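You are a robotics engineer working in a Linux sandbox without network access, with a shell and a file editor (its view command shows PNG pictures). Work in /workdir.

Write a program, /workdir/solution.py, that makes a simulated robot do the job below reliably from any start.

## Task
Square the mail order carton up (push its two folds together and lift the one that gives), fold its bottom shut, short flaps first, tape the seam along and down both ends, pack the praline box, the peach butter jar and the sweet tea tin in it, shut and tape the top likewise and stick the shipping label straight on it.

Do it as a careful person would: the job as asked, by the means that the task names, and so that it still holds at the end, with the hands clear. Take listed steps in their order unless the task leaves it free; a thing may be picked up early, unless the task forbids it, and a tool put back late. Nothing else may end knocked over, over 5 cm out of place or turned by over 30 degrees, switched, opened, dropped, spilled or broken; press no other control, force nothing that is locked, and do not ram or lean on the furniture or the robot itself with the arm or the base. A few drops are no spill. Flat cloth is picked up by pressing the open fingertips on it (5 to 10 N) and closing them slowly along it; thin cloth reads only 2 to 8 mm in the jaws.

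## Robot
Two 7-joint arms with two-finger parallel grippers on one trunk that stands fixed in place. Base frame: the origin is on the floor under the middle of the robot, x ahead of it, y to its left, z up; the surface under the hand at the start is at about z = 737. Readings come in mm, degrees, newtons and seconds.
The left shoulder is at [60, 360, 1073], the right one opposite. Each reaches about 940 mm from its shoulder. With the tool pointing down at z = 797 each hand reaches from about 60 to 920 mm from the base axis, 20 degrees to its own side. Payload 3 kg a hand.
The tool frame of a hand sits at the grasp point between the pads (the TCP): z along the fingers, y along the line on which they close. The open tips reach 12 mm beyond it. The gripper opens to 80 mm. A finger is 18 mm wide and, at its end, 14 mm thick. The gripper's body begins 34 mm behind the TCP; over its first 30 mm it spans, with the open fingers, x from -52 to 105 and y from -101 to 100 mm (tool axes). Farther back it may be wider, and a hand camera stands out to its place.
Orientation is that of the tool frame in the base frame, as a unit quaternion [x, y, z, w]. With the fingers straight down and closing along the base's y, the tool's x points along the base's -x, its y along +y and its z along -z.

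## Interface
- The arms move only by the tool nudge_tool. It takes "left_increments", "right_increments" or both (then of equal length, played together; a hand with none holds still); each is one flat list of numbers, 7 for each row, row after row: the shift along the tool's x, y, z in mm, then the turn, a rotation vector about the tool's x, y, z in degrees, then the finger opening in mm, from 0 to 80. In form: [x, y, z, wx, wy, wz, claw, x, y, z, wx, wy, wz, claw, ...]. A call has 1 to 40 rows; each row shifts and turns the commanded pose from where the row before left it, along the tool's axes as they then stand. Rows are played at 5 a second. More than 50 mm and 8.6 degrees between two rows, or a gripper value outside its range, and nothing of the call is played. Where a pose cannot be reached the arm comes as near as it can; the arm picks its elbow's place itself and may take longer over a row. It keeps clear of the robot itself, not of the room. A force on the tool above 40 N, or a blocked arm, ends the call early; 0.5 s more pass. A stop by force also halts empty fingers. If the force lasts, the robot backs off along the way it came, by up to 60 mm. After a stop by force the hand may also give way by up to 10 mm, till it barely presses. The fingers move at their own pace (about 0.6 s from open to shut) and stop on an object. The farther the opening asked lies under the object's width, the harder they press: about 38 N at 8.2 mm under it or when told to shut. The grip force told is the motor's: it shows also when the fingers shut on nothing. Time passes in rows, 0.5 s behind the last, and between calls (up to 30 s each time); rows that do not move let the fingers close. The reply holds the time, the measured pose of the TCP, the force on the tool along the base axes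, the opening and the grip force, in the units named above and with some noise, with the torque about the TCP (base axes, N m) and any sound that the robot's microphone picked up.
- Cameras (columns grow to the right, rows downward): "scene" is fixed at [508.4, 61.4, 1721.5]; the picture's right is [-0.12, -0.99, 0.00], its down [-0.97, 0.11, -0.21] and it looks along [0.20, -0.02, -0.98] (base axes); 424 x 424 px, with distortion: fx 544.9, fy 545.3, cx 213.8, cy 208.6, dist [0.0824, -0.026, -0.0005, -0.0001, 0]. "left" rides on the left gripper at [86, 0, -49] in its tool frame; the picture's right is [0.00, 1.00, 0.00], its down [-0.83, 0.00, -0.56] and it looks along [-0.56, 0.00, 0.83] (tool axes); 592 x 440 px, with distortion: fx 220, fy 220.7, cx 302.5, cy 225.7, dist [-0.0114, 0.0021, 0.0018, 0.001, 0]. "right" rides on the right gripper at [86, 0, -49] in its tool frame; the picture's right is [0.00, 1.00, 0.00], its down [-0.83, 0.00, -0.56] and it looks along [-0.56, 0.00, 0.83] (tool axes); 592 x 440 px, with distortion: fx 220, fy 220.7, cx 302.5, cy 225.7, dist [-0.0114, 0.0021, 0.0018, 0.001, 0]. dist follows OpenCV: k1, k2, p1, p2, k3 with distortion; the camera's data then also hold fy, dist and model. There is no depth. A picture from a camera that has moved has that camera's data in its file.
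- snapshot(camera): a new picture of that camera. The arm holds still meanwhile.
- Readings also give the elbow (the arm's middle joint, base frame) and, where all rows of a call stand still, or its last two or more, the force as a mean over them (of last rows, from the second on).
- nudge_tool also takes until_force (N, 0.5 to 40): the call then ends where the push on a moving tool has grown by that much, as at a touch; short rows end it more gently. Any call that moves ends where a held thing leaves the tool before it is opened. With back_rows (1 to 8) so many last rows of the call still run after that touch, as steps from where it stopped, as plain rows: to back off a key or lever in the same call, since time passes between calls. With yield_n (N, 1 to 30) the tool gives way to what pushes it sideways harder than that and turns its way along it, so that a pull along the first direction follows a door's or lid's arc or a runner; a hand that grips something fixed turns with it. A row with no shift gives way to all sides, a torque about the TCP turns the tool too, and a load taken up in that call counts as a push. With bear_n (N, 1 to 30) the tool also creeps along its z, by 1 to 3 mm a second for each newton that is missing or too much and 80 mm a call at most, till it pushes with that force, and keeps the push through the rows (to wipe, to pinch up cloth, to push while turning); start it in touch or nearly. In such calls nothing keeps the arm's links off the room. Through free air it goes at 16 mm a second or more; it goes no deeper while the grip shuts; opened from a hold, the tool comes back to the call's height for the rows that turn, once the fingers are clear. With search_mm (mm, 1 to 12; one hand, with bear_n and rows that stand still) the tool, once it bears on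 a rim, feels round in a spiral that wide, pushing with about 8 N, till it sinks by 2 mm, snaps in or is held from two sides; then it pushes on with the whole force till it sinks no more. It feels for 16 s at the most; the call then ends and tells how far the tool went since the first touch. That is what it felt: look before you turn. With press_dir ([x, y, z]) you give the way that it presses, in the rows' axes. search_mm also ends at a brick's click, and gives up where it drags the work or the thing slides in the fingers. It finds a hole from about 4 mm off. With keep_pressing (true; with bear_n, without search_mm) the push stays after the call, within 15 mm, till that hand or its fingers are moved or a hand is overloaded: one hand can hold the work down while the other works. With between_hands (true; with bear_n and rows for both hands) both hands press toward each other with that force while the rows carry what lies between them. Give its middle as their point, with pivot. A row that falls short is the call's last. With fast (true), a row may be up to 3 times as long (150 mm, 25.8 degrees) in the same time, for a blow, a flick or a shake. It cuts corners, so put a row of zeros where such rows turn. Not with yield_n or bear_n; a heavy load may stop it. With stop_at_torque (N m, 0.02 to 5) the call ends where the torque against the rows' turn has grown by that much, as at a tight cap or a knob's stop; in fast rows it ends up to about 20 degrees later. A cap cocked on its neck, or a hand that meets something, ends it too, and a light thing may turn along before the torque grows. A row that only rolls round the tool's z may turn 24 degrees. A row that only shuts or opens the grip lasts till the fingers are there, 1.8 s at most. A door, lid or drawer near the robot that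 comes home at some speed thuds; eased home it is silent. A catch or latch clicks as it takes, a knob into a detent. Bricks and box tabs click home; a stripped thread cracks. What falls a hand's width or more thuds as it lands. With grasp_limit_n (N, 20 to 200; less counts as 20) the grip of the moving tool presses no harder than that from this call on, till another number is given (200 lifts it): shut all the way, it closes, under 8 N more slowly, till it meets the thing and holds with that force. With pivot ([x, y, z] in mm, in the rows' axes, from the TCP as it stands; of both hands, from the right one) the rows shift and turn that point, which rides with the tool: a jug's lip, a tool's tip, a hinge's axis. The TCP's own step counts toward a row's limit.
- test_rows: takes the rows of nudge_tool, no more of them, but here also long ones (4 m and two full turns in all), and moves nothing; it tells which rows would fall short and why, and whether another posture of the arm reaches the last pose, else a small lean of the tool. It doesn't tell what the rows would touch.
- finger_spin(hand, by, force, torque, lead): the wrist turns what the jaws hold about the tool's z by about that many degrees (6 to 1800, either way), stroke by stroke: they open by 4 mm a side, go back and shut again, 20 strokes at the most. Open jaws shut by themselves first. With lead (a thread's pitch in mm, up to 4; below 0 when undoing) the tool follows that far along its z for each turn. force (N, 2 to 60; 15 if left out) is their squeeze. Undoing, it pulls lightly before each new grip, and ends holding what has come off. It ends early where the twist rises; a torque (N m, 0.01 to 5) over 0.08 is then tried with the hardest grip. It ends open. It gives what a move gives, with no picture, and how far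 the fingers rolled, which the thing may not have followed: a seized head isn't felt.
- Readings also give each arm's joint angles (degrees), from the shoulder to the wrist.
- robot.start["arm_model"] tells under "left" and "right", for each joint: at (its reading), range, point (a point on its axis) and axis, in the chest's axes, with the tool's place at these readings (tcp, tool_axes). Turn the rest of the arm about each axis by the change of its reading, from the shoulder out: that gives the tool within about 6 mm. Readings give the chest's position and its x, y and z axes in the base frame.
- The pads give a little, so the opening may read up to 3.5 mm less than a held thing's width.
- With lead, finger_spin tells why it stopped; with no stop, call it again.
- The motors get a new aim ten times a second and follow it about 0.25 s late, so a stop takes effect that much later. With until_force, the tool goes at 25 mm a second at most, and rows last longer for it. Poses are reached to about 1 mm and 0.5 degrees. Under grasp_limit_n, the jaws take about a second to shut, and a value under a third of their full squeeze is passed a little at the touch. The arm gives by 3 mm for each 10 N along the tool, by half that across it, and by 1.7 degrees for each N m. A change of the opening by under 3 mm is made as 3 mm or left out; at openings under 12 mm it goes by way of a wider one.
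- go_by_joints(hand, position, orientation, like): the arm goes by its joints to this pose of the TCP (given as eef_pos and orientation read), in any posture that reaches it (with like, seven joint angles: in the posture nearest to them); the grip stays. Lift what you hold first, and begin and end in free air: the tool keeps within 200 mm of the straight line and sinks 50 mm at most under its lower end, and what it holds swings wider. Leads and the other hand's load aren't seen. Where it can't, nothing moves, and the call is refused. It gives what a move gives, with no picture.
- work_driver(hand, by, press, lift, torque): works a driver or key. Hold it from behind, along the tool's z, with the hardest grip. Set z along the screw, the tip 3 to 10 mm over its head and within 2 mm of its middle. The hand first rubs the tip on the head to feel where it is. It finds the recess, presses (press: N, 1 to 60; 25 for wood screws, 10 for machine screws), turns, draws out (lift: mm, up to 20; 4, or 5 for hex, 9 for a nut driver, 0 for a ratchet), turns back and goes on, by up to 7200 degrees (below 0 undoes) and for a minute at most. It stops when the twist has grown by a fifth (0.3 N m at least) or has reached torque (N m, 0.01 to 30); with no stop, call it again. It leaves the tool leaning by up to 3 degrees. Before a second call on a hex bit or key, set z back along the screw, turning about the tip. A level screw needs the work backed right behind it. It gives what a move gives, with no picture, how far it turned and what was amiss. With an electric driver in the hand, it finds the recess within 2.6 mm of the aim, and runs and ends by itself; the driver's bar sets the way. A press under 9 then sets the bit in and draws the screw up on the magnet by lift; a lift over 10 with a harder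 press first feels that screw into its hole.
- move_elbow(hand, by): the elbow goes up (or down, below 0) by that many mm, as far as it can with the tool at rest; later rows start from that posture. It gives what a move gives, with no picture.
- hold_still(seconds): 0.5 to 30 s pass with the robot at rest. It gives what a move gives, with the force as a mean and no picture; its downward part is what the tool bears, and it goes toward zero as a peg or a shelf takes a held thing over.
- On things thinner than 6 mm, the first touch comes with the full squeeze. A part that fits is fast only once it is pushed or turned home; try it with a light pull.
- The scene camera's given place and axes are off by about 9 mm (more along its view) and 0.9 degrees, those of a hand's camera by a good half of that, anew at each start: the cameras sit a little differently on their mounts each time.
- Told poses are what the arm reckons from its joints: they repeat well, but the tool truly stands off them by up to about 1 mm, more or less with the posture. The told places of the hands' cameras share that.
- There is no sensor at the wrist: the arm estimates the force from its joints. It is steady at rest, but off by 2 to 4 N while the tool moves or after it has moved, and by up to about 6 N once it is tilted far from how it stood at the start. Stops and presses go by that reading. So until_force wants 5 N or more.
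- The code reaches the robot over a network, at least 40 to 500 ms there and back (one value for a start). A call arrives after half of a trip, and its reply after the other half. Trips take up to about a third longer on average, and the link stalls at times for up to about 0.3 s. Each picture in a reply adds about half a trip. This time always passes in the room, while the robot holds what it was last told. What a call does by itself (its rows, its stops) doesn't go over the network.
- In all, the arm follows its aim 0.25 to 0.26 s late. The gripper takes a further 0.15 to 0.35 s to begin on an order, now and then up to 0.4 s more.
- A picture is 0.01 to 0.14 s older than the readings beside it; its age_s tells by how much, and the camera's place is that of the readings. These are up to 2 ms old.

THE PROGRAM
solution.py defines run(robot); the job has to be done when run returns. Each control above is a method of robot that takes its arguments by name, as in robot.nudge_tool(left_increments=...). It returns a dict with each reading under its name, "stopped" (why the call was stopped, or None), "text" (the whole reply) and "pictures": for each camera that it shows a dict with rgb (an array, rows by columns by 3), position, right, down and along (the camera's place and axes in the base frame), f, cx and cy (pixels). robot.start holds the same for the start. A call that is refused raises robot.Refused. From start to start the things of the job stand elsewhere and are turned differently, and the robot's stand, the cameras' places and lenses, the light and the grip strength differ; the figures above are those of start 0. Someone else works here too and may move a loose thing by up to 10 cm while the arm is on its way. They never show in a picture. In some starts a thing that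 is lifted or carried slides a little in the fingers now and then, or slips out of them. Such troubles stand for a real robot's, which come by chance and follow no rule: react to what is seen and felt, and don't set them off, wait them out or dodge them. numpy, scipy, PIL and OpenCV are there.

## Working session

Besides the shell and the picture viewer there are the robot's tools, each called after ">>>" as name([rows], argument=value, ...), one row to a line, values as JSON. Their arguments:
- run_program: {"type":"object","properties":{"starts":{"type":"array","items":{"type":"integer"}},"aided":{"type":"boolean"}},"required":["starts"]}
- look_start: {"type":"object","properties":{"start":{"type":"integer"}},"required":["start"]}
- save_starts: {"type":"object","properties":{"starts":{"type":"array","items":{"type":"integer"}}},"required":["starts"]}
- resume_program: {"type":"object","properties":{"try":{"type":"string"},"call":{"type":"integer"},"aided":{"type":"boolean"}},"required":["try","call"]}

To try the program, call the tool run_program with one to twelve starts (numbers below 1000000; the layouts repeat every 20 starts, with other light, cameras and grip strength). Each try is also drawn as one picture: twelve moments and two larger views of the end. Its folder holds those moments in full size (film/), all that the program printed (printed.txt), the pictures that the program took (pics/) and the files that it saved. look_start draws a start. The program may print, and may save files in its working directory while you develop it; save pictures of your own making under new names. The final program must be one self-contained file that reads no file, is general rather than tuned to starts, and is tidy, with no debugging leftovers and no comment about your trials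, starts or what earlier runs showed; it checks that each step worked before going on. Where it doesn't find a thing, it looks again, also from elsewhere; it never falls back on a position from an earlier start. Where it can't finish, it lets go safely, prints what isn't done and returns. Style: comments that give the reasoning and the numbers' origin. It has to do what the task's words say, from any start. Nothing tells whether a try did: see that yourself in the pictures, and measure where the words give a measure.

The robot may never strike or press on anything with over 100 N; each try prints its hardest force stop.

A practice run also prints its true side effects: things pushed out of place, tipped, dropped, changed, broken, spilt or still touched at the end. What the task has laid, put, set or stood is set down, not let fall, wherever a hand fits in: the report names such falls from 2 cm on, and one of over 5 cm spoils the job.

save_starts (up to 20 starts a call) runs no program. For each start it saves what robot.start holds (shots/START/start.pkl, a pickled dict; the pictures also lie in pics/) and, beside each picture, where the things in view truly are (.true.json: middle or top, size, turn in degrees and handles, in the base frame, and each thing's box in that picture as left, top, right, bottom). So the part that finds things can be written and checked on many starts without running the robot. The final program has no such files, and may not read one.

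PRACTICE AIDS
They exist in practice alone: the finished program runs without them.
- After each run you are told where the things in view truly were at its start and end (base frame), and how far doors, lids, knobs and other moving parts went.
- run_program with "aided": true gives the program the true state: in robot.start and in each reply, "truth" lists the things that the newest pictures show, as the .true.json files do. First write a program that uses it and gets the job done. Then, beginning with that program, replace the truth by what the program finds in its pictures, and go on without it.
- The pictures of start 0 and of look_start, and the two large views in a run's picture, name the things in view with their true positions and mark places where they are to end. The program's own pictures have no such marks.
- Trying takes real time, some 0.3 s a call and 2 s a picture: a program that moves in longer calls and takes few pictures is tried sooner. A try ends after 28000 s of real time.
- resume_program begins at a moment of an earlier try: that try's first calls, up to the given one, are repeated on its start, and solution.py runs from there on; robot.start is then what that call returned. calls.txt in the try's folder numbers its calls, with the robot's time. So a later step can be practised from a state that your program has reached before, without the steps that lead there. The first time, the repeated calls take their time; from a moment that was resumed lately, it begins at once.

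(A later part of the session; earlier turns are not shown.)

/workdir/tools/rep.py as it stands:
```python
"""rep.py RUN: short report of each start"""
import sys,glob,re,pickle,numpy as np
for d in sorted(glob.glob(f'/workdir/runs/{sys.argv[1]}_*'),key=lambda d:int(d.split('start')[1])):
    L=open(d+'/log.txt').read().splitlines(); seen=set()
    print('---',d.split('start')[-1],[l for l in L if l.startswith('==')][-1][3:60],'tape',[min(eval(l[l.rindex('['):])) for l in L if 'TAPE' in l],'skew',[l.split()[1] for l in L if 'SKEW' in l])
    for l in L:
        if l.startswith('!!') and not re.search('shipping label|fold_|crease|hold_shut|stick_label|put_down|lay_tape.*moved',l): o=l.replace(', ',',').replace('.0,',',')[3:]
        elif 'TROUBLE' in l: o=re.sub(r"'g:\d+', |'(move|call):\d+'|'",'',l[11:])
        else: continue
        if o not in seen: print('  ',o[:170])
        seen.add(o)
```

>>> run_program(starts=[120,121,122,123,124,125,126,127,128,129,130,113], aided=true)

```text
start 120: the program ran to its end; ended at 984 s after 518 calls; force stops 0; side effects: none; picture: runs/065_start120/film.png
truly, at the start (base frame, mm): praline box middle [664.0, 274.0, 755.0], turned -36.0 degrees; mail order carton inside top [691.0, 16.0, 809.0], turned -108.0 degrees; peach butter jar middle [596.0, -358.0, 768.0], turned -73.0 degrees; sweet tea tin middle [669.0, 162.0, 769.0], turned 84.0 degrees; shipping label middle [783.0, 249.0, 810.0], turned -105.0 degrees; mail order carton back bottom flap middle [609.0, -105.0, 746.0], turned to 0.0 degrees (shut 90.0, open 0.0); mail order carton back wall middle [691.0, -131.0, 746.0], turned to 178.0 degrees (shut 90.0, open 0.0); mail order carton back top flap middle [774.0, -157.0, 746.0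], turned to 0.0 degrees (shut 90.0, open 0.0); mail order carton front bottom flap middle [651.0, 28.0, 737.0], turned to 0.0 degrees (shut 90.0, open 0.0); mail order carton left bottom flap middle [664.0, 56.0, 743.0], turned to 0.0 degrees (shut 90.0, open 0.0); red tape gun middle [757.0, -391.0, 764.0], turned 30.0 degrees; mail order carton left wall middle [743.0, 31.0, 743.0], turned to 2.0 degrees (shut 90.0, open 0.0); label feeder middle [813.0, 241.0, 773.0], turned -105.0 degrees; mail order carton front top flap middle [816.0, -24.0, 737.0], turned to 0.0 degrees (shut 90.0, open 0.0); mail order carton left top flap middle [821.0, 6.0, 743.0], turned to 0.0 degrees (shut 90.0, open 0.0)
truly, at the end (base frame, mm): mail order carton middle [669.0, -84.0, 788.0], turned 176.0 degrees; shipping label middle [666.0, -42.0, 840.0], turned -94.0 degrees; mail order carton front top flap middle [671.0, -48.0, 838.0], turned to 90.3 degrees (shut 90.0, open 0.0); mail order carton back top flap middle [675.0, 24.0, 838.0], turned to 90.3 degrees (shut 90.0, open 0.0); mail order carton right top flap middle [607.0, -8.0, 834.0], turned to 89.9 degrees (shut 90.0, open 0.0); mail order carton back wall middle [677.0, 60.0, 788.0], turned to 90.2 degrees (shut 90.0, open 0.0); mail order carton left top flap middle [739.0, -16.0, 834.0], turned to 89.9 degrees (shut 90.0, open 0.0); mail order carton right wall middle [571.0, -5.0, 788.0], turned to 89.8 degrees (shut 90.0, open 0.0); mail order carton left wall middle [775.0, -18.0, 788.0], turned to 89.8 degrees (shut 90.0, open 0.0); label feeder middle [813.0, 241.0, 773.0], turned -105.0 degrees; red tape gun middle [758.0, -390.0, 764.0], turned 30.0 degrees; carton leaflet middle [1004.0, -31.0, 868.0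], turned -91.0 degrees
truly, parts that move: mail order carton back bottom flap turns from 90 (shut) to 0 (open) degrees: 0 at the start, -2.7 to 90.3 on the way, 90 at the end; mail order carton back wall turns from 90 (shut) to 0 (open) degrees: 178 at the start, 45 to 178 on the way, 90.2 at the end; mail order carton back top flap turns from 90 (shut) to 0 (open) degrees: 0 at the start, -116.2 to 90.4 on the way, 90.3 at the end; mail order carton front bottom flap turns from 90 (shut) to 0 (open) degrees: 0 at the start, -1.5 to 90.3 on the way, 90 at the end; mail order carton left bottom flap turns from 90 (shut) to 0 (open) degrees: 0 at the start, 0 to 101.2 on the way, 89.7 at the end; mail order carton left wall turns from 90 (shut) to 0 (open) degrees: 2 at the start, 2 to 135 on the way, 89.8 at the end; mail order carton front top flap turns from 90 (shut) to 0 (open) degrees: 0 at the start, -115.5 to 90.3 on the way, 90.3 at the end; mail order carton left top flap turns from 90 (shut) to 0 (open) degrees: 0 at the start, -8.3 to 99.6 on the way, 89.9 at the end

start 121: the program ran to its end; ended at 1178 s after 620 calls; force stops 0; side effects: none; picture: runs/065_start121/film.png
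truly, at the start (base frame, mm): mail order carton middle [709.0, -55.0, 732.0], turned -94.0 degrees; praline box middle [729.0, 164.0, 751.0], turned -61.0 degrees; mail order carton inside top [665.0, -52.0, 804.0], turned -94.0 degrees; peach butter jar middle [605.0, -369.0, 764.0], turned -84.0 degrees; sweet tea tin middle [617.0, 191.0, 764.0], turned -99.0 degrees; shipping label middle [832.0, 143.0, 806.0], turned -94.0 degrees; mail order carton back bottom flap middle [615.0, -189.0, 741.0], turned to 0.0 degrees (shut 90.0, open 0.0); mail order carton right bottom flap middle [617.0, -220.0, 735.0], turned to -0.0 degrees (shut 90.0, open 0.0); mail order carton back wall middle [701.0, -195.0, 741.0], turned to 178.0 degrees (shut 90.0, open 0.0); mail order carton front bottom flap middle [623.0, -50.0, 732.0], turned to 0.0 degrees (shut 90.0, open 0.0); mail order carton left bottom flap middle [629.0, -20.0, 739.0], turned to 0.0 degrees (shut 90.0, open 0.0); mail order carton back top flap middle [787.0, -200.0, 741.0], turned to 0.0 degrees (shut 90.0, open 0.0); mail order carton left wall middle [711.0, -25.0, 739.0], turned to 2.0 degrees (shut 90.0, open 0.0); red tape gun middle [739.0, -444.0, 760.0], turned 6.0 degrees; mail order carton front top flap middle [796.0, -61.0, 732.0], turned to 0.0 degrees (shut 90.0, open 0.0)
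truly, at the end (base frame, mm): mail order carton middle [661.0, -118.0, 783.0], turned 176.0 degrees; shipping label middle [662.0, -79.0, 836.0], turned -94.0 degrees; mail order carton front top flap middle [664.0, -82.0, 834.0], turned to 90.3 degrees (shut 90.0, open 0.0); mail order carton back top flap middle [669.0, -10.0, 834.0], turned to 90.3 degrees (shut 90.0, open 0.0); mail order carton right top flap middle [601.0, -41.0, 830.0], turned to 89.9 degrees (shut 90.0, open 0.0); mail order carton back wall middle [672.0, 26.0, 783.0], turned to 90.1 degrees (shut 90.0, open 0.0); mail order carton left top flap middle [733.0, -51.0, 830.0], turned to 89.9 degrees (shut 90.0, open 0.0); mail order carton right wall middle [565.0, -38.0, 783.0], turned to 89.9 degrees (shut 90.0, open 0.0); mail order carton left wall middle [768.0, -54.0, 783.0], turned to 89.9 degrees (shut 90.0, open 0.0); label feeder middle [863.0, 141.0, 768.0], turned -94.0 degrees; red tape gun middle [738.0, -442.0, 760.0], turned 7.0 degrees
truly, parts that move: mail order carton back bottom flap turns from 90 (shut) to 0 (open) degrees: 0 at the start, -2.4 to 90.3 on the way, 90 at the end; mail order carton right bottom flap turns from 90 (shut) to 0 (open) degrees: -0 at the start, -0 to 98.5 on the way, 89.7 at the end; mail order carton back wall turns from 90 (shut) to 0 (open) degrees: 178 at the start, 45 to 178 on the way, 90.1 at the end; mail order carton front bottom flap turns from 90 (shut) to 0 (open) degrees: 0 at the start, -0.6 to 90.3 on the way, 90 at the end; mail order carton left bottom flap turns from 90 (shut) to 0 (open) degrees: 0 at the start, 0 to 101.5 on the way, 89.7 at the end; mail order carton back top flap turns from 90 (shut) to 0 (open) degrees: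 0 at the start, -113.5 to 90.4 on the way, 90.3 at the end; mail order carton left wall turns from 90 (shut) to 0 (open) degrees: 2 at the start, 2 to 135 on the way, 89.9 at the end; mail order carton front top flap turns from 90 (shut) to 0 (open) degrees: 0 at the start, -114.9 to 90.3 on the way, 90.3 at the end
Trying to pack the goods: the sweet tea tin is out of reach.

start 122: the program ran to its end; ended at 1012 s after 529 calls; force stops 0; side effects: none; picture: runs/065_start122/film.png
truly, at the start (base frame, mm): mail order carton middle [651.0, 52.0, 750.0], turned -100.0 degrees; praline box middle [641.0, 303.0, 769.0], turned -85.0 degrees; mail order carton inside top [607.0, 60.0, 822.0], turned -100.0 degrees; peach butter jar middle [576.0, -238.0, 782.0], turned -58.0 degrees; sweet tea tin middle [858.0, 161.0, 782.0], turned -66.0 degrees; shipping label middle [785.0, 306.0, 824.0], turned -77.0 degrees; mail order carton back wall middle [626.0, -86.0, 759.0], turned to 178.0 degrees (shut 90.0, open 0.0); mail order carton back bottom flap middle [541.0, -70.0, 759.0], turned to 0.0 degrees (shut 90.0, open 0.0); mail order carton back top flap middle [710.0, -101.0, 759.0], turned to 0.0 degrees (shut 90.0, open 0.0); mail order carton front bottom flap middle [566.0, 68.0, 750.0], turned to 0.0 degrees (shut 90.0, open 0.0); mail order carton left bottom flap middle [575.0, 96.0, 757.0], turned to 0.0 degrees (shut 90.0, open 0.0); mail order carton left wall middle [656.0, 82.0, 757.0], turned to 2.0 degrees (shut 90.0, open 0.0); mail order carton front top flap middle [736.0, 36.0, 750.0], turned to 0.0 degrees (shut 90.0, open 0.0); mail order carton left top flap middle [737.0, 67.0, 757.0], turned to 0.0 degrees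 (shut 90.0, open 0.0); label feeder middle [815.0, 313.0, 786.0], turned -77.0 degrees; red tape gun middle [801.0, -310.0, 778.0], turned -7.0 degrees
truly, at the end (base frame, mm): mail order carton middle [608.0, -72.0, 801.0], turned 176.0 degrees; shipping label middle [610.0, -34.0, 854.0], turned -94.0 degrees; mail order carton front top flap middle [611.0, -37.0, 852.0], turned to 90.3 degrees (shut 90.0, open 0.0); mail order carton back top flap middle [616.0, 35.0, 852.0], turned to 90.3 degrees (shut 90.0, open 0.0); mail order carton right top flap middle [547.0, 4.0, 848.0], turned to 89.9 degrees (shut 90.0, open 0.0); mail order carton back wall middle [618.0, 71.0, 801.0], turned to 90.2 degrees (shut 90.0, open 0.0); mail order carton left top flap middle [679.0, -5.0, 848.0], turned to 89.9 degrees (shut 90.0, open 0.0); mail order carton right wall middle [512.0, 6.0, 801.0], turned to 89.8 degrees (shut 90.0, open 0.0); mail order carton left wall middle [715.0, -8.0, 801.0], turned to 89.8 degrees (shut 90.0, open 0.0); label feeder middle [815.0, 313.0, 786.0], turned -77.0 degrees; red tape gun middle [803.0, -310.0, 778.0], turned -7.0 degrees
truly, parts that move: mail order carton back wall turns from 90 (shut) to 0 (open) degrees: 178 at the start, 46 to 178 on the way, 90.2 at the end; mail order carton back bottom flap turns from 90 (shut) to 0 (open) degrees: 0 at the start, -1.5 to 90.3 on the way, 90 at the end; mail order carton back top flap turns from 90 (shut) to 0 (open) degrees: 0 at the start, -114.6 to 90.5 on the way, 90.3 at the end; mail order carton front bottom flap turns from 90 (shut) to 0 (open) degrees: 0 at the start, -1.2 to 90.3 on the way, 90 at the end; mail order carton left bottom flap turns from 90 (shut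) to 0 (open) degrees: 0 at the start, 0 to 101.3 on the way, 89.7 at the end; mail order carton left wall turns from 90 (shut) to 0 (open) degrees: 2 at the start, 2 to 134 on the way, 89.8 at the end; mail order carton front top flap turns from 90 (shut) to 0 (open) degrees: 0 at the start, -116.3 to 90.3 on the way, 90.3 at the end; mail order carton left top flap turns from 90 (shut) to 0 (open) degrees: 0 at the start, -8.7 to 100.6 on the way, 89.9 at the end

start 123: the program ran to its end; ended at 1214 s after 502 calls; force stops 0; side effects: none; picture: runs/065_start123/film.png
truly, at the start (base frame, mm): mail order carton middle [730.0, 55.0, 741.0], turned -87.0 degrees; praline box middle [730.0, 305.0, 759.0], turned 59.0 degrees; mail order carton inside top [686.0, 52.0, 813.0], turned -87.0 degrees; peach butter jar middle [663.0, -269.0, 773.0], turned -77.0 degrees; sweet tea tin middle [623.0, 329.0, 773.0], turned -46.0 degrees; shipping label middle [829.0, 266.0, 815.0], turned -87.0 degrees; mail order carton back bottom flap middle [652.0, -90.0, 750.0], turned to 0.0 degrees (shut 90.0, open 0.0); mail order carton back wall middle [738.0, -85.0, 750.0], turned to 178.0 degrees (shut 90.0, open 0.0); mail order carton back top flap middle [824.0, -80.0, 750.0], turned to 0.0 degrees (shut 90.0, open 0.0); mail order carton front bottom flap middle [644.0, 50.0, 741.0], turned to 0.0 degrees (shut 90.0, open 0.0); red tape gun middle [805.0, -328.0, 768.0], turned 13.0 degrees; mail order carton left bottom flap middle [646.0, 80.0, 748.0], turned to 0.0 degrees (shut 90.0, open 0.0); mail order carton left wall middle [729.0, 85.0, 748.0], turned to 2.0 degrees (shut 90.0, open 0.0); label feeder middle [860.0, 267.0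, 777.0], turned -87.0 degrees; mail order carton front top flap middle [816.0, 60.0, 741.0], turned to 0.0 degrees (shut 90.0, open 0.0); mail order carton left top flap middle [811.0, 89.0, 748.0], turned to 0.0 degrees (shut 90.0, open 0.0)
truly, at the end (base frame, mm): mail order carton middle [678.0, -72.0, 792.0], turned 175.0 degrees; shipping label middle [680.0, -33.0, 844.0], turned -95.0 degrees; mail order carton front top flap middle [681.0, -37.0, 842.0], turned to 90.2 degrees (shut 90.0, open 0.0); mail order carton back top flap middle [687.0, 35.0, 842.0], turned to 90.2 degrees (shut 90.0, open 0.0); mail order carton right top flap middle [618.0, 5.0, 839.0], turned to 89.9 degrees (shut 90.0, open 0.0); mail order carton back wall middle [690.0, 71.0, 792.0], turned to 90.2 degrees (shut 90.0, open 0.0); mail order carton left top flap middle [750.0, -6.0, 839.0], turned to 89.9 degrees (shut 90.0, open 0.0); mail order carton right wall middle [583.0, 7.0, 792.0], turned to 89.8 degrees (shut 90.0, open 0.0); mail order carton left wall middle [786.0, -9.0, 792.0], turned to 89.8 degrees (shut 90.0, open 0.0); mail order carton back bottom flap middle [687.0, 35.0, 741.0], turned to 90.0 degrees (shut 90.0, open 0.0); label feeder middle [860.0, 267.0, 777.0], turned -87.0 degrees; red tape gun middle [806.0, -327.0, 768.0], turned 14.0 degrees
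truly, parts that move: mail order carton back bottom flap turns from 90 (shut) to 0 (open) degrees: 0 at the start, -1.5 to 90.3 on the way, 90 at the end; mail order carton back wall turns from 90 (shut) to 0 (open) degrees: 178 at the start, 45.7 to 178 on the way, 90.2 at the end; mail order carton back top flap turns from 90 (shut) to 0 (open) degrees: 0 at the start, -113.5 to 90.4 on the way, 90.2 at the end; mail order carton front bottom flap turns from 90 (shut) to 0 (open) degrees: 0 at the start, -1.3 to 90.3 on the way, 90 at the end; mail order carton left bottom flap turns from 90 (shut) to 0 (open) degrees: 0 at the start, 0 to 99.9 on the way, 89.7 at the end; mail order carton left wall turns from 90 (shut) to 0 (open) degrees: 2 at the start, 2 to 134.3 on the way, 89.8 at the end; mail order carton front top flap turns from 90 (shut) to 0 (open) degrees: 0 at the start, -115.1 to 90.3 on the way, 90.2 at the end; mail order carton left top flap turns from 90 (shut) to 0 (open) degrees: 0 at the start, -9 to 98.7 on the way, 89.9 at the end

start 124: the program ran to its end; ended at 1456 s after 621 calls; force stops 0; side effects: none; picture: runs/065_start124/film.png
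truly, at the start (base frame, mm): mail order carton middle [676.0, 11.0, 749.0], turned -72.0 degrees; praline box middle [616.0, 284.0, 767.0], turned 143.0 degrees; mail order carton inside top [634.0, -3.0, 821.0], turned -72.0 degrees; peach butter jar middle [633.0, -285.0, 780.0], turned -60.0 degrees; sweet tea tin middle [613.0, 180.0, 781.0], turned -162.0 degrees; shipping label middle [749.0, 266.0, 822.0], turned -74.0 degrees; label feeder middle [779.0, 274.0, 785.0], turned -74.0 degrees; mail order carton back bottom flap middle [637.0, -149.0, 758.0], turned to 0.0 degrees (shut 90.0, open 0.0); mail order carton right bottom flap middle [650.0, -176.0, 751.0], turned to -0.0 degrees (shut 90.0, open 0.0); mail order carton left bottom flap middle [589.0, 14.0, 755.0], turned to 0.0 degrees (shut 90.0, open 0.0); mail order carton left wall middle [667.0, 39.0, 755.0], turned to 2.0 degrees (shut 90.0, open 0.0); mail order carton front bottom flap middle [594.0, -16.0, 749.0], turned to 0.0 degrees (shut 90.0, open 0.0); mail order carton back wall middle [719.0, -123.0, 758.0], turned to 178.0 degrees (shut 90.0, open 0.0); mail order carton right wall middle [728.0, -151.0, 751.0], turned to 2.0 degrees (shut 90.0, open 0.0); mail order carton left top flap middle [745.0, 64.0, 755.0], turned to 0.0 degrees (shut 90.0, open 0.0); mail order carton front top flap middle [758.0, 37.0, 749.0], turned to 0.0 degrees (shut 90.0, open 0.0)
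truly, at the end (base frame, mm): mail order carton middle [640.0, -83.0, 800.0], turned -176.0 degrees; shipping label middle [633.0, -43.0, 852.0], turned -85.0 degrees; mail order carton front top flap middle [637.0, -48.0, 850.0], turned to 90.2 degrees (shut 90.0, open 0.0); mail order carton back top flap middle [631.0, 25.0, 850.0], turned to 90.2 degrees (shut 90.0, open 0.0); mail order carton right top flap middle [568.0, -17.0, 846.0], turned to 89.9 degrees (shut 90.0, open 0.0); mail order carton back wall middle [628.0, 60.0, 800.0], turned to 90.3 degrees (shut 90.0, open 0.0); mail order carton left top flap middle [700.0, -6.0, 846.0], turned to 89.9 degrees (shut 90.0, open 0.0); mail order carton right wall middle [532.0, -19.0, 800.0], turned to 89.7 degrees (shut 90.0, open 0.0); mail order carton left wall middle [736.0, -3.0, 800.0], turned to 89.7 degrees (shut 90.0, open 0.0); mail order carton back bottom flap middle [631.0, 25.0, 749.0], turned to 90.0 degrees (shut 90.0, open 0.0); label feeder middle [779.0, 274.0, 785.0], turned -74.0 degrees; red tape gun middle [744.0, -412.0, 776.0], turned 10.0 degrees
truly, parts that move: mail order carton back bottom flap turns from 90 (shut) to 0 (open) degrees: 0 at the start, -1.5 to 90.3 on the way, 90 at the end; mail order carton right bottom flap turns from 90 (shut) to 0 (open) degrees: -0 at the start, -0 to 99.9 on the way, 89.7 at the end; mail order carton left bottom flap turns from 90 (shut) to 0 (open) degrees: 0 at the start, 0 to 100.6 on the way, 89.7 at the end; mail order carton left wall turns from 90 (shut) to 0 (open) degrees: 2 at the start, 2 to 135 on the way, 89.7 at the end; mail order carton front bottom flap turns from 90 (shut) to 0 (open) degrees: 0 at the start, 0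 to 90.3 on the way, 90 at the end; mail order carton back wall turns from 90 (shut) to 0 (open) degrees: 178 at the start, 45 to 178 on the way, 90.3 at the end; mail order carton right wall turns from 90 (shut) to 0 (open) degrees: 2 at the start, 2 to 135 on the way, 89.7 at the end; mail order carton left top flap turns from 90 (shut) to 0 (open) degrees: 0 at the start, -10.7 to 98.9 on the way, 89.9 at the end
Trying to tape the bottom: no tape shows on the far end.

start 125: the program ran to its end; ended at 1162 s after 534 calls; force stops 0; side effects: none; picture: runs/065_start125/film.png
truly, at the start (base frame, mm): mail order carton middle [658.0, 35.0, 733.0], turned -88.0 degrees; praline box middle [711.0, 241.0, 751.0], turned -26.0 degrees; mail order carton inside top [614.0, 33.0, 805.0], turned -88.0 degrees; peach butter jar middle [675.0, -259.0, 764.0], turned -88.0 degrees; sweet tea tin middle [605.0, 257.0, 765.0], turned 162.0 degrees; shipping label middle [815.0, 241.0, 806.0], turned -84.0 degrees; label feeder middle [846.0, 245.0, 769.0], turned -84.0 degrees; mail order carton back bottom flap middle [578.0, -108.0, 742.0], turned to 0.0 degrees (shut 90.0, open 0.0); mail order carton back wall middle [664.0, -105.0, 742.0], turned to 178.0 degrees (shut 90.0, open 0.0); mail order carton left bottom flap middle [574.0, 62.0, 739.0], turned to 0.0 degrees (shut 90.0, open 0.0); mail order carton left wall middle [657.0, 65.0, 739.0], turned to 2.0 degrees (shut 90.0, open 0.0); red tape gun middle [730.0, -347.0, 760.0], turned 14.0 degrees; mail order carton left top flap middle [739.0, 69.0, 739.0], turned to 0.0 degrees (shut 90.0, open 0.0); mail order carton front bottom flap middle [572.0, 32.0, 733.0], turned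 to 0.0 degrees (shut 90.0, open 0.0); mail order carton back top flap middle [750.0, -101.0, 742.0], turned to 0.0 degrees (shut 90.0, open 0.0); mail order carton front top flap middle [744.0, 39.0, 733.0], turned to 0.0 degrees (shut 90.0, open 0.0)
truly, at the end (base frame, mm): mail order carton middle [637.0, -57.0, 784.0], turned 176.0 degrees; shipping label middle [634.0, -15.0, 836.0], turned -94.0 degrees; mail order carton front top flap middle [640.0, -22.0, 834.0], turned to 90.2 degrees (shut 90.0, open 0.0); mail order carton back top flap middle [644.0, 51.0, 834.0], turned to 90.3 degrees (shut 90.0, open 0.0); mail order carton right top flap middle [576.0, 19.0, 830.0], turned to 89.9 degrees (shut 90.0, open 0.0); mail order carton back wall middle [647.0, 86.0, 784.0], turned to 90.4 degrees (shut 90.0, open 0.0); mail order carton left top flap middle [708.0, 10.0, 830.0], turned to 89.9 degrees (shut 90.0, open 0.0); mail order carton right wall middle [540.0, 22.0, 784.0], turned to 89.6 degrees (shut 90.0, open 0.0); mail order carton left wall middle [744.0, 8.0, 784.0], turned to 89.6 degrees (shut 90.0, open 0.0); label feeder middle [846.0, 245.0, 769.0], turned -84.0 degrees; red tape gun middle [732.0, -346.0, 760.0], turned 14.0 degrees
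truly, parts that move: mail order carton back bottom flap turns from 90 (shut) to 0 (open) degrees: 0 at the start, -1.5 to 90.3 on the way, 90 at the end; mail order carton back wall turns from 90 (shut) to 0 (open) degrees: 178 at the start, 45 to 178 on the way, 90.4 at the end; mail order carton left bottom flap turns from 90 (shut) to 0 (open) degrees: 0 at the start, 0 to 101.4 on the way, 89.7 at the end; mail order carton left wall turns from 90 (shut) to 0 (open) degrees: 2 at the start, 2 to 135 on the way, 89.6 at the end; mail order carton left top flap turns from 90 (shut) to 0 (open) degrees: 0 at the start, -8.2 to 100.1 on the way, 89.9 at the end; mail order carton front bottom flap turns from 90 (shut) to 0 (open) degrees: 0 at the start, -2.2 to 90.3 on the way, 90 at the end; mail order carton back top flap turns from 90 (shut) to 0 (open) degrees: 0 at the start, -114.8 to 90.4 on the way, 90.3 at the end; mail order carton front top flap turns from 90 (shut) to 0 (open) degrees: 0 at the start, -114.9 to 90.3 on the way, 90.2 at the end

start 126: the program ran to its end; ended at 1113 s after 530 calls; force stops 0; side effects: none; picture: runs/065_start126/film.png
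truly, at the start (base frame, mm): mail order carton middle [690.0, -88.0, 751.0], turned -108.0 degrees; praline box middle [727.0, 209.0, 769.0], turned -144.0 degrees; mail order carton inside top [647.0, -74.0, 822.0], turned -108.0 degrees; peach butter jar middle [555.0, -423.0, 782.0], turned -94.0 degrees; sweet tea tin middle [622.0, 118.0, 782.0], turned -64.0 degrees; shipping label middle [834.0, 131.0, 824.0], turned -92.0 degrees; mail order carton back bottom flap middle [564.0, -194.0, 759.0], turned to 0.0 degrees (shut 90.0, open 0.0); mail order carton back wall middle [646.0, -221.0, 759.0], turned to 178.0 degrees (shut 90.0, open 0.0); mail order carton back top flap middle [728.0, -248.0, 759.0], turned to 0.0 degrees (shut 90.0, open 0.0); mail order carton front bottom flap middle [608.0, -61.0, 751.0], turned to 0.0 degrees (shut 90.0, open 0.0); mail order carton left bottom flap middle [621.0, -34.0, 757.0], turned to 0.0 degrees (shut 90.0, open 0.0); mail order carton left wall middle [699.0, -59.0, 757.0], turned to 2.0 degrees (shut 90.0, open 0.0); mail order carton front top flap middle [772.0, -115.0, 751.0], turned to 0.0 degrees (shut 90.0, open 0.0); mail order carton left top flap middle [777.0, -85.0, 757.0], turned to 0.0 degrees (shut 90.0, open 0.0); label feeder middle [865.0, 130.0, 786.0], turned -92.0 degrees; red tape gun middle [774.0, -472.0, 778.0], turned -3.0 degrees
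truly, at the end (base frame, mm): mail order carton middle [625.0, -116.0, 801.0], turned 174.0 degrees; shipping label middle [628.0, -76.0, 854.0], turned -97.0 degrees; mail order carton front top flap middle [628.0, -81.0, 852.0], turned to 90.2 degrees (shut 90.0, open 0.0); mail order carton back top flap middle [636.0, -9.0, 852.0], turned to 90.3 degrees (shut 90.0, open 0.0); mail order carton right top flap middle [567.0, -37.0, 848.0], turned to 89.9 degrees (shut 90.0, open 0.0); mail order carton left top flap middle [698.0, -52.0, 848.0], turned to 89.9 degrees (shut 90.0, open 0.0); mail order carton back wall middle [640.0, 27.0, 801.0], turned to 90.2 degrees (shut 90.0, open 0.0); mail order carton right wall middle [531.0, -33.0, 801.0], turned to 89.8 degrees (shut 90.0, open 0.0); mail order carton left wall middle [734.0, -56.0, 801.0], turned to 89.8 degrees (shut 90.0, open 0.0); label feeder middle [864.0, 130.0, 786.0], turned -92.0 degrees; red tape gun middle [776.0, -472.0, 778.0], turned -3.0 degrees
truly, parts that move: mail order carton back bottom flap turns from 90 (shut) to 0 (open) degrees: 0 at the start, -1.5 to 90.4 on the way, 90 at the end; mail order carton back wall turns from 90 (shut) to 0 (open) degrees: 178 at the start, 45 to 178 on the way, 90.2 at the end; mail order carton back top flap turns from 90 (shut) to 0 (open) degrees: 0 at the start, -116.6 to 90.6 on the way, 90.3 at the end; mail order carton front bottom flap turns from 90 (shut) to 0 (open) degrees: 0 at the start, -0.6 to 90.3 on the way, 90 at the end; mail order carton left bottom flap turns from 90 (shut) to 0 (open) degrees: 0 at the start, 0 to 103.2 on the way, 89.7 at the end; mail order carton left wall turns from 90 (shut) to 0 (open) degrees: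 2 at the start, 2 to 135 on the way, 89.8 at the end; mail order carton front top flap turns from 90 (shut) to 0 (open) degrees: 0 at the start, -118.2 to 90.3 on the way, 90.2 at the end; mail order carton left top flap turns from 90 (shut) to 0 (open) degrees: 0 at the start, -8.3 to 101.4 on the way, 89.9 at the end

start 127: the program ran to its end; ended at 674 s after 357 calls; force stops 0; side effects: none; picture: runs/065_start127/film.png
truly, at the start (base frame, mm): mail order carton middle [677.0, 137.0, 744.0], turned -83.0 degrees; praline box middle [666.0, 416.0, 762.0], turned 90.0 degrees; mail order carton inside top [633.0, 132.0, 815.0], turned -83.0 degrees; peach butter jar middle [632.0, -191.0, 775.0], turned -73.0 degrees; sweet tea tin middle [574.0, 354.0, 775.0], turned 162.0 degrees; shipping label middle [762.0, 354.0, 817.0], turned -83.0 degrees; mail order carton back bottom flap middle [609.0, -12.0, 752.0], turned to 0.0 degrees (shut 90.0, open 0.0); mail order carton right bottom flap middle [616.0, -42.0, 746.0], turned to -0.0 degrees (shut 90.0, open 0.0); mail order carton back wall middle [694.0, -2.0, 752.0], turned to 178.0 degrees (shut 90.0, open 0.0); mail order carton front bottom flap middle [592.0, 127.0, 744.0], turned to 0.0 degrees (shut 90.0, open 0.0); mail order carton right wall middle [698.0, -32.0, 746.0], turned to 2.0 degrees (shut 90.0, open 0.0); mail order carton left bottom flap middle [592.0, 157.0, 750.0], turned to 0.0 degrees (shut 90.0, open 0.0); mail order carton left wall middle [674.0, 167.0, 750.0], turned to 2.0 degrees (shut 90.0, open 0.0); mail order carton back top flap middle [780.0, 9.0, 752.0], turned to 0.0 degrees (shut 90.0, open 0.0); mail order carton right top flap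 middle [780.0, -22.0, 746.0], turned to -0.0 degrees (shut 90.0, open 0.0); label feeder middle [793.0, 358.0, 779.0], turned -83.0 degrees
truly, at the end (base frame, mm): mail order carton middle [608.0, -40.0, 794.0], turned 174.0 degrees; praline box middle [682.0, 350.0, 762.0], turned 89.0 degrees; peach butter jar middle [687.0, -358.0, 775.0], turned -73.0 degrees; sweet tea tin middle [574.0, 354.0, 775.0], turned 162.0 degrees; shipping label middle [762.0, 354.0, 817.0], turned -83.0 degrees; mail order carton front top flap middle [604.0, -73.0, 860.0], turned to -65.7 degrees (shut 90.0, open 0.0); mail order carton back top flap middle [626.0, 135.0, 860.0], turned to -65.1 degrees (shut 90.0, open 0.0); mail order carton right top flap middle [485.0, 45.0, 862.0], turned to -54.8 degrees (shut 90.0, open 0.0); mail order carton back wall middle [622.0, 103.0, 794.0], turned to 90.2 degrees (shut 90.0, open 0.0); mail order carton right wall middle [514.0, 42.0, 794.0], turned to 89.8 degrees (shut 90.0, open 0.0); mail order carton left top flap middle [716.0, 21.0, 877.0], turned to -0.1 degrees (shut 90.0, open 0.0); mail order carton front bottom flap middle [611.0, -5.0, 744.0], turned to 90.1 degrees (shut 90.0, open 0.0); mail order carton back bottom flap middle [619.0, 67.0, 744.0], turned to 90.1 degrees (shut 90.0, open 0.0); mail order carton right bottom flap middle [549.0, 38.0, 747.0], turned to 89.8 degrees (shut 90.0, open 0.0); label feeder middle [793.0, 358.0, 779.0], turned -83.0 degrees; mail order carton left wall middle [716.0, 21.0, 794.0], turned to 89.8 degrees (shut 90.0, open 0.0)
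truly, parts that move: mail order carton back bottom flap turns from 90 (shut) to 0 (open) degrees: 0 at the start, -2.3 to 90.3 on the way, 90.1 at the end; mail order carton right bottom flap turns from 90 (shut) to 0 (open) degrees: -0 at the start, -0 to 100.6 on the way, 89.8 at the end; mail order carton back wall turns from 90 (shut) to 0 (open) degrees: 178 at the start, 45 to 178 on the way, 90.2 at the end; mail order carton front bottom flap turns from 90 (shut) to 0 (open) degrees: 0 at the start, -1.2 to 90.3 on the way, 90.1 at the end; mail order carton right wall turns from 90 (shut) to 0 (open) degrees: 2 at the start, 2 to 135 on the way, 89.8 at the end; mail order carton left bottom flap turns from 90 (shut) to 0 (open) degrees: 0 at the start, 0 to 100.4 on the way, 89.8 at the end; mail order carton left wall turns from 90 (shut) to 0 (open) degrees: 2 at the start, 2 to 135 on the way, 89.8 at the end; mail order carton back top flap turns from 90 (shut) to 0 (open) degrees: 0 at the start, -114.5 to 2.8 on the way, -65.1 at the end
Trying to pack the goods: the praline box is out of reach.
Trying to pack the goods: there is no room for the praline box.
Trying to pack the goods: there is no room for the praline box.
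Trying to pack the goods: there is no room for the praline box.

start 128: the program ran to its end; ended at 1023 s after 503 calls; force stops 0; side effects: none; picture: runs/065_start128/film.png
truly, at the start (base frame, mm): mail order carton middle [706.0, -15.0, 743.0], turned -92.0 degrees; praline box middle [689.0, 284.0, 761.0], turned -7.0 degrees; mail order carton inside top [661.0, -13.0, 815.0], turned -92.0 degrees; peach butter jar middle [621.0, -304.0, 774.0], turned -63.0 degrees; sweet tea tin middle [682.0, 153.0, 775.0], turned 124.0 degrees; shipping label middle [830.0, 188.0, 816.0], turned -88.0 degrees; mail order carton back bottom flap middle [614.0, -152.0, 752.0], turned to 0.0 degrees (shut 90.0, open 0.0); mail order carton right bottom flap middle [617.0, -182.0, 746.0], turned to -0.0 degrees (shut 90.0, open 0.0); mail order carton back wall middle [701.0, -155.0, 752.0], turned to 178.0 degrees (shut 90.0, open 0.0); mail order carton front bottom flap middle [619.0, -12.0, 743.0], turned to 0.0 degrees (shut 90.0, open 0.0); mail order carton back top flap middle [787.0, -158.0, 752.0], turned to 0.0 degrees (shut 90.0, open 0.0); mail order carton left bottom flap middle [624.0, 18.0, 749.0], turned to 0.0 degrees (shut 90.0, open 0.0); mail order carton left wall middle [707.0, 15.0, 749.0], turned to 2.0 degrees (shut 90.0, open 0.0); red tape gun middle [714.0, -440.0, 770.0], turned -1.0 degrees; mail order carton front top flap middle [792.0, -18.0, 743.0], turned to 0.0 degrees (shut 90.0, open 0.0); mail order carton left top flap middle [789.0, 12.0, 749.0], turned to 0.0 degrees (shut 90.0, open 0.0)
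truly, at the end (base frame, mm): mail order carton middle [621.0, -93.0, 794.0], turned 173.0 degrees; shipping label middle [624.0, -53.0, 846.0], turned -97.0 degrees; mail order carton front top flap middle [625.0, -57.0, 844.0], turned to 90.3 degrees (shut 90.0, open 0.0); mail order carton back top flap middle [634.0, 15.0, 844.0], turned to 90.3 degrees (shut 90.0, open 0.0); mail order carton right top flap middle [564.0, -13.0, 841.0], turned to 89.9 degrees (shut 90.0, open 0.0); mail order carton left top flap middle [695.0, -29.0, 841.0], turned to 89.9 degrees (shut 90.0, open 0.0); mail order carton back wall middle [638.0, 50.0, 794.0], turned to 90.2 degrees (shut 90.0, open 0.0); mail order carton right wall middle [528.0, -9.0, 794.0], turned to 89.8 degrees (shut 90.0, open 0.0); mail order carton left wall middle [730.0, -34.0, 794.0], turned to 89.8 degrees (shut 90.0, open 0.0); label feeder middle [861.0, 189.0, 779.0], turned -88.0 degrees; red tape gun middle [714.0, -439.0, 770.0], turned -1.0 degrees
truly, parts that move: mail order carton back bottom flap turns from 90 (shut) to 0 (open) degrees: 0 at the start, -1.5 to 90.3 on the way, 90 at the end; mail order carton right bottom flap turns from 90 (shut) to 0 (open) degrees: -0 at the start, -0 to 99.3 on the way, 89.7 at the end; mail order carton back wall turns from 90 (shut) to 0 (open) degrees: 178 at the start, 45 to 178 on the way, 90.2 at the end; mail order carton front bottom flap turns from 90 (shut) to 0 (open) degrees: 0 at the start, -1.5 to 90.3 on the way, 90 at the end; mail order carton back top flap turns from 90 (shut) to 0 (open) degrees: 0 at the start, -114.8 to 90.4 on the way, 90.3 at the end; mail order carton left bottom flap turns from 90 (shut) to 0 (open)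 degrees: 0 at the start, 0 to 100.2 on the way, 89.7 at the end; mail order carton left wall turns from 90 (shut) to 0 (open) degrees: 2 at the start, 2 to 135 on the way, 89.8 at the end; mail order carton front top flap turns from 90 (shut) to 0 (open) degrees: 0 at the start, -115.6 to 90.3 on the way, 90.3 at the end

start 129: the program ran to its end; ended at 1158 s after 556 calls; force stops 0; side effects: none; picture: runs/065_start129/film.png
truly, at the start (base frame, mm): mail order carton middle [658.0, -44.0, 740.0], turned -80.0 degrees; praline box middle [661.0, 230.0, 758.0], turned 129.0 degrees; mail order carton inside top [614.0, -52.0, 812.0], turned -80.0 degrees; peach butter jar middle [564.0, -373.0, 771.0], turned -75.0 degrees; sweet tea tin middle [656.0, 125.0, 772.0], turned 102.0 degrees; shipping label middle [800.0, 130.0, 813.0], turned -52.0 degrees; mail order carton back bottom flap middle [598.0, -197.0, 749.0], turned to 0.0 degrees (shut 90.0, open 0.0); mail order carton back wall middle [683.0, -182.0, 749.0], turned to 178.0 degrees (shut 90.0, open 0.0); mail order carton front bottom flap middle [573.0, -60.0, 740.0], turned to 0.0 degrees (shut 90.0, open 0.0); label feeder middle [825.0, 149.0, 776.0], turned -52.0 degrees; mail order carton left bottom flap middle [571.0, -29.0, 746.0], turned to 0.0 degrees (shut 90.0, open 0.0); mail order carton left wall middle [653.0, -15.0, 746.0], turned to 2.0 degrees (shut 90.0, open 0.0); mail order carton back top flap middle [768.0, -167.0, 749.0], turned to 0.0 degrees (shut 90.0, open 0.0); mail order carton left top flap middle [734.0, 0.0, 746.0], turned to 0.0 degrees (shut 90.0, open 0.0); mail order carton front top flap middle [743.0, -29.0, 740.0], turned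 to 0.0 degrees (shut 90.0, open 0.0); red tape gun middle [775.0, -469.0, 767.0], turned -8.0 degrees
truly, at the end (base frame, mm): mail order carton middle [608.0, -220.0, 791.0], turned 179.0 degrees; shipping label middle [605.0, -178.0, 843.0], turned -91.0 degrees; mail order carton front top flap middle [609.0, -184.0, 841.0], turned to 90.2 degrees (shut 90.0, open 0.0); mail order carton back top flap middle [610.0, -112.0, 841.0], turned to 90.3 degrees (shut 90.0, open 0.0); mail order carton right top flap middle [543.0, -147.0, 838.0], turned to 89.9 degrees (shut 90.0, open 0.0); mail order carton back wall middle [610.0, -76.0, 791.0], turned to 90.2 degrees (shut 90.0, open 0.0); mail order carton left top flap middle [675.0, -149.0, 838.0], turned to 89.9 degrees (shut 90.0, open 0.0); mail order carton right wall middle [508.0, -146.0, 791.0], turned to 89.8 degrees (shut 90.0, open 0.0); mail order carton left wall middle [711.0, -150.0, 791.0], turned to 89.8 degrees (shut 90.0, open 0.0); red tape gun middle [777.0, -467.0, 767.0], turned -8.0 degrees; label feeder middle [825.0, 149.0, 776.0], turned -52.0 degrees
truly, parts that move: mail order carton back bottom flap turns from 90 (shut) to 0 (open) degrees: 0 at the start, -1.5 to 90.3 on the way, 90 at the end; mail order carton back wall turns from 90 (shut) to 0 (open) degrees: 178 at the start, 45 to 178 on the way, 90.2 at the end; mail order carton front bottom flap turns from 90 (shut) to 0 (open) degrees: 0 at the start, -1.5 to 90.3 on the way, 90 at the end; mail order carton left bottom flap turns from 90 (shut) to 0 (open) degrees: 0 at the start, 0 to 100.8 on the way, 89.7 at the end; mail order carton left wall turns from 90 (shut) to 0 (open) degrees: 2 at the start, 2 to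 135 on the way, 89.8 at the end; mail order carton back top flap turns from 90 (shut) to 0 (open) degrees: 0 at the start, -117 to 90.5 on the way, 90.3 at the end; mail order carton left top flap turns from 90 (shut) to 0 (open) degrees: 0 at the start, -8.6 to 100.7 on the way, 89.9 at the end; mail order carton front top flap turns from 90 (shut) to 0 (open) degrees: 0 at the start, -116.1 to 90.3 on the way, 90.2 at the end

start 130: the program ran to its end; ended at 1032 s after 534 calls; force stops 0; side effects: praline box was let fall 2 cm into its place; picture: runs/065_start130/film.png
truly, at the start (base frame, mm): mail order carton middle [674.0, -92.0, 739.0], turned -72.0 degrees; praline box middle [744.0, 168.0, 757.0], turned 96.0 degrees; mail order carton inside top [632.0, -106.0, 811.0], turned -72.0 degrees; peach butter jar middle [615.0, -374.0, 771.0], turned -83.0 degrees; sweet tea tin middle [658.0, 138.0, 771.0], turned -104.0 degrees; shipping label middle [845.0, 151.0, 813.0], turned -103.0 degrees; mail order carton back bottom flap middle [636.0, -252.0, 748.0], turned to 0.0 degrees (shut 90.0, open 0.0); mail order carton front bottom flap middle [592.0, -119.0, 739.0], turned to 0.0 degrees (shut 90.0, open 0.0); mail order carton back wall middle [718.0, -225.0, 748.0], turned to 178.0 degrees (shut 90.0, open 0.0); mail order carton left bottom flap middle [586.0, -89.0, 746.0], turned to 0.0 degrees (shut 90.0, open 0.0); mail order carton left wall middle [665.0, -63.0, 746.0], turned to 2.0 degrees (shut 90.0, open 0.0); mail order carton back top flap middle [800.0, -198.0, 748.0], turned to 0.0 degrees (shut 90.0, open 0.0); label feeder middle [875.0, 144.0, 775.0], turned -103.0 degrees; mail order carton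 left top flap middle [743.0, -38.0, 746.0], turned to 0.0 degrees (shut 90.0, open 0.0); mail order carton front top flap middle [756.0, -65.0, 739.0], turned to 0.0 degrees (shut 90.0, open 0.0); red tape gun middle [699.0, -491.0, 766.0], turned 6.0 degrees
truly, at the end (base frame, mm): mail order carton middle [628.0, -134.0, 790.0], turned 171.0 degrees; shipping label middle [613.0, -91.0, 842.0], turned -98.0 degrees; mail order carton front top flap middle [633.0, -98.0, 840.0], turned to 90.2 degrees (shut 90.0, open 0.0); mail order carton back top flap middle [644.0, -27.0, 840.0], turned to 90.3 degrees (shut 90.0, open 0.0); mail order carton right top flap middle [573.0, -52.0, 837.0], turned to 89.9 degrees (shut 90.0, open 0.0); mail order carton back wall middle [649.0, 8.0, 790.0], turned to 90.3 degrees (shut 90.0, open 0.0); mail order carton left top flap middle [704.0, -73.0, 837.0], turned to 89.9 degrees (shut 90.0, open 0.0); mail order carton right wall middle [538.0, -47.0, 790.0], turned to 89.7 degrees (shut 90.0, open 0.0); mail order carton left wall middle [739.0, -78.0, 790.0], turned to 89.7 degrees (shut 90.0, open 0.0); label feeder middle [875.0, 144.0, 775.0], turned -103.0 degrees; red tape gun middle [701.0, -489.0, 766.0], turned 6.0 degrees
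truly, parts that move: mail order carton back bottom flap turns from 90 (shut) to 0 (open) degrees: 0 at the start, -1.5 to 90.3 on the way, 90 at the end; mail order carton front bottom flap turns from 90 (shut) to 0 (open) degrees: 0 at the start, -1.5 to 90.3 on the way, 90 at the end; mail order carton back wall turns from 90 (shut) to 0 (open) degrees: 178 at the start, 46.7 to 178 on the way, 90.3 at the end; mail order carton left bottom flap turns from 90 (shut) to 0 (open) degrees: 0 at the start, 0 to 101.6 on the way, 89.7 at the end; mail order carton left wall turns from 90 (shut) to 0 (open) degrees: 2 at the start, 2 to 133.3 on the way, 89.7 at the end; mail order carton back top flap turns from 90 (shut) to 0 (open) degrees: 0 at the start, -116.5 to 90.5 on the way, 90.3 at the end; mail order carton left top flap turns from 90 (shut) to 0 (open) degrees: 0 at the start, -10 to 101.1 on the way, 89.9 at the end; mail order carton front top flap turns from 90 (shut) to 0 (open) degrees: 0 at the start, -117.8 to 90.3 on the way, 90.2 at the end

start 113: the program ran to its end; ended at 1205 s after 595 calls; force stops 0; side effects: none; picture: runs/065_start113/film.png
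truly, at the start (base frame, mm): mail order carton middle [726.0, 58.0, 737.0], turned -94.0 degrees; praline box middle [707.0, 234.0, 755.0], turned 137.0 degrees; mail order carton inside top [681.0, 61.0, 809.0], turned -94.0 degrees; peach butter jar middle [619.0, -255.0, 768.0], turned -84.0 degrees; sweet tea tin middle [666.0, 349.0, 769.0], turned -101.0 degrees; shipping label middle [849.0, 255.0, 810.0], turned -94.0 degrees; mail order carton back bottom flap middle [630.0, -75.0, 746.0], turned to 0.0 degrees (shut 90.0, open 0.0); mail order carton front bottom flap middle [640.0, 64.0, 737.0], turned to 0.0 degrees (shut 90.0, open 0.0); mail order carton back wall middle [716.0, -81.0, 746.0], turned to 178.0 degrees (shut 90.0, open 0.0); mail order carton left bottom flap middle [645.0, 94.0, 743.0], turned to 0.0 degrees (shut 90.0, open 0.0); mail order carton left wall middle [728.0, 88.0, 743.0], turned to 2.0 degrees (shut 90.0, open 0.0); mail order carton back top flap middle [802.0, -87.0, 746.0], turned to 0.0 degrees (shut 90.0, open 0.0); label feeder middle [880.0, 253.0, 773.0], turned -94.0 degrees; mail order carton front top flap middle [812.0, 52.0, 737.0], turned to 0.0 degrees (shut 90.0, open 0.0)
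truly, at the end (base frame, mm): mail order carton middle [667.0, -37.0, 788.0], turned 172.0 degrees; shipping label middle [669.0, 4.0, 840.0], turned -99.0 degrees; mail order carton front top flap middle [672.0, -1.0, 838.0], turned to 90.2 degrees (shut 90.0, open 0.0); mail order carton back top flap middle [682.0, 70.0, 838.0], turned to 90.3 degrees (shut 90.0, open 0.0); mail order carton right top flap middle [611.0, 44.0, 835.0], turned to 89.9 degrees (shut 90.0, open 0.0); mail order carton left top flap middle [742.0, 25.0, 835.0], turned to 89.9 degrees (shut 90.0, open 0.0); mail order carton back wall middle [687.0, 106.0, 788.0], turned to 90.2 degrees (shut 90.0, open 0.0); mail order carton right wall middle [576.0, 49.0, 788.0], turned to 89.8 degrees (shut 90.0, open 0.0); mail order carton left wall middle [778.0, 20.0, 788.0], turned to 89.8 degrees (shut 90.0, open 0.0); label feeder middle [880.0, 253.0, 773.0], turned -94.0 degrees; red tape gun middle [755.0, -329.0, 764.0], turned 6.0 degrees
truly, parts that move: mail order carton back bottom flap turns from 90 (shut) to 0 (open) degrees: 0 at the start, -1.5 to 90.3 on the way, 90 at the end; mail order carton front bottom flap turns from 90 (shut) to 0 (open) degrees: 0 at the start, -1.6 to 90.3 on the way, 90 at the end; mail order carton back wall turns from 90 (shut) to 0 (open) degrees: 178 at the start, 45 to 178 on the way, 90.2 at the end; mail order carton left bottom flap turns from 90 (shut) to 0 (open) degrees: 0 at the start, 0 to 101.2 on the way, 89.7 at the end; mail order carton left wall turns from 90 (shut) to 0 (open) degrees: 2 at the start, 2 to 135 on the way, 89.8 at the end; mail order carton back top flap turns from 90 (shut) to 0 (open) degrees: 0 at the start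, -116.2 to 90.7 on the way, 90.3 at the end; mail order carton front top flap turns from 90 (shut) to 0 (open) degrees: 0 at the start, -119.3 to 90.3 on the way, 90.2 at the end; mail order carton left top flap turns from 90 (shut) to 0 (open) degrees: 0 at the start, -8.6 to 100.3 on the way, 89.9 at the end
Trying to tape the top: it has slipped out of the right hand.
```

```bash
cd /workdir && export OMP_NUM_THREADS=1 && python tools/rep.py 065; awk '/STAGE 12/,0' runs/065_start127/log.txt | sed -E 's/ b\[[^]]*\] t\[[^]]*\]//' | cut -c1-230 | head -8;  awk '/STAGE 12/,/STAGE 13/' runs/065_start121/log.txt | grep -E "short|TROUB" | cut -c1-230 | head -8; grep -B3 "slipped" runs/065_start113/log.txt | sed -E 's/ b\[[^]]*\] t\[[^]]*\]//' | cut -c1-250
```

```text
--- 113 DONE tape [0.78, 0.58] skew ['-2.5']
   Trouble(it has slipped out of the right hand) [tape:1541, put_gun_back:1567, put_down:1131, , ]
   458 back_off:1024 red tape gun moved [0,-6,-6.0] tilt 0
--- 120 DONE tape [0.81, 0.86] skew ['-2.5']
--- 121 DONE tape [0.77, 0.8] skew ['-3.1']
   242 lay_tape:1623 red tape gun in hand [-3.7,-2.7,-0.1] tilt 90
   373 take:1112 sweet tea tin moved [28,-69,0.0] tilt 0
   374 take:1113 sweet tea tin moved [8,-21,0.0] tilt 0
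   Trouble(the sweet tea tin is out of reach) [pack:1706, pack_good:1690, take:1108, choose:1688]
   563 lay_tape:1623 red tape gun in hand [-2.5,-4,-0.4] tilt 91
   568 travel:1099 red tape gun in hand [1.4,3.3,2.3] tilt 1
--- 122 DONE tape [0.89, 0.88] skew ['-2.2']
--- 123 DONE tape [0.85, 0.87] skew ['-3.1']
--- 124 DONE tape [0.44, 0.89, 0.91] skew ['-3.7']
   Trouble(no tape shows on the far end) [tape:1542, check_tape:1581]
   338 lay_tape:1623 red tape gun in hand [-2.3,-3.3,0.2] tilt 90
--- 125 DONE tape [0.79, 0.81] skew ['-1.4']
--- 126 DONE tape [0.84, 0.83] skew ['-1.5']
--- 127 GAVE UP pack the goods tape [0.89] skew []
   277 take:1112 praline box moved [16,-66,0.0] tilt 0
   Trouble(the praline box is out of reach) [pack:1706, pack_good:1690, take:1108, choose:1688]
   Trouble(there is no room for the praline box) [recover:1044, check_room:1170, clear_spot:1186, set_aside:1223, take:1108, choose:1221]
--- 128 DONE tape [0.87, 0.88] skew ['-1.7']
--- 129 DONE tape [0.87, 0.89] skew ['-1.9']
   67 take:1112 praline box moved [39,42,0.0] tilt 0
   68 take:1113 praline box moved [13,14,0.0] tilt 0
   522 make_way_to_label:1738 praline box moved [0,-111,0.0] tilt 4
   522 make_way_to_label:1738 peach butter jar moved [1,-111,0.0] tilt 0
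   522 make_way_to_label:1738 sweet tea tin moved [1,-111,0.0] tilt 0
--- 130 DONE tape [0.85, 0.51] skew ['-1.7']
== STAGE 12 pack call 270
#273 travel:1099 nu t561 l[0,1,0]F[0,1,0]w62 r[0,0,0]F[1,1,0]w80 w90 in[615,31,750] y174 
#274 take:1112 nu t563 l[1,1,0]F[-2,0,1]w62 r[0,0,0]F[0,0,0]w80 w90 in[615,31,750] y174 
#275 take:1113 ho t564 l[1,1,0]F[-2,1,1]w62 r[0,0,0]F[0,0,0]w80 w90 in[615,31,750] y174 
  FIT praline [48] [665.3, 415.9, 741.6] 89.8 s0.80 err[0.1, -0.7] 0.2 tilt0 0.1s
#277 take:1112 nu t566 l[0,0,0]F[0,2,1]w62 r[0,0,0]F[0,0,0]w80 w90 in[615,31,750] y174 
!! 277 take:1112 praline box moved [16.0, -66.0, 0.0] tilt 0
#278 take:1113 ho t568 l[0,0,0]F[0,2,1]w62 r[0,0,0]F[0,0,0]w80 w90 in[615,31,750] y174 
== TROUBLE Trouble('the sweet tea tin is out of reach') ['pack:1706', 'pack_good:1690', 'take:1108', 'choose:1688']
== STAGE 13 fold_short_top_flaps call 468
#454 lay_tape:1628 nu t918 l[0,0,1]F[0,-2,-1]w80 r[0,-1,1]F[3,-1,-5]w22 w90 in[676,34,743] y172 
#456 travel:1099 nu t923 l[0,0,2]F[0,0,0]w80 r[1,0,2]F[0,-2,-5]w22 w90 in[676,34,743] y172 
#457 put_down:1131 nu t925 l[0,-1,1]F[0,0,0]w80 r[1,-1,178]F[1,-2,1]w0 w90 in[676,34,743] y172 {'stopped': 'stopped in row 5 (right hand): the held thing left the tool; the commanded pose is now the measured one', 'heard': 'thud'}
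== TROUBLE Trouble('it has slipped out of the right hand') ['tape:1541', 'put_gun_back:1567', 'put_down:1131', 'move:288', 'call:258']
```

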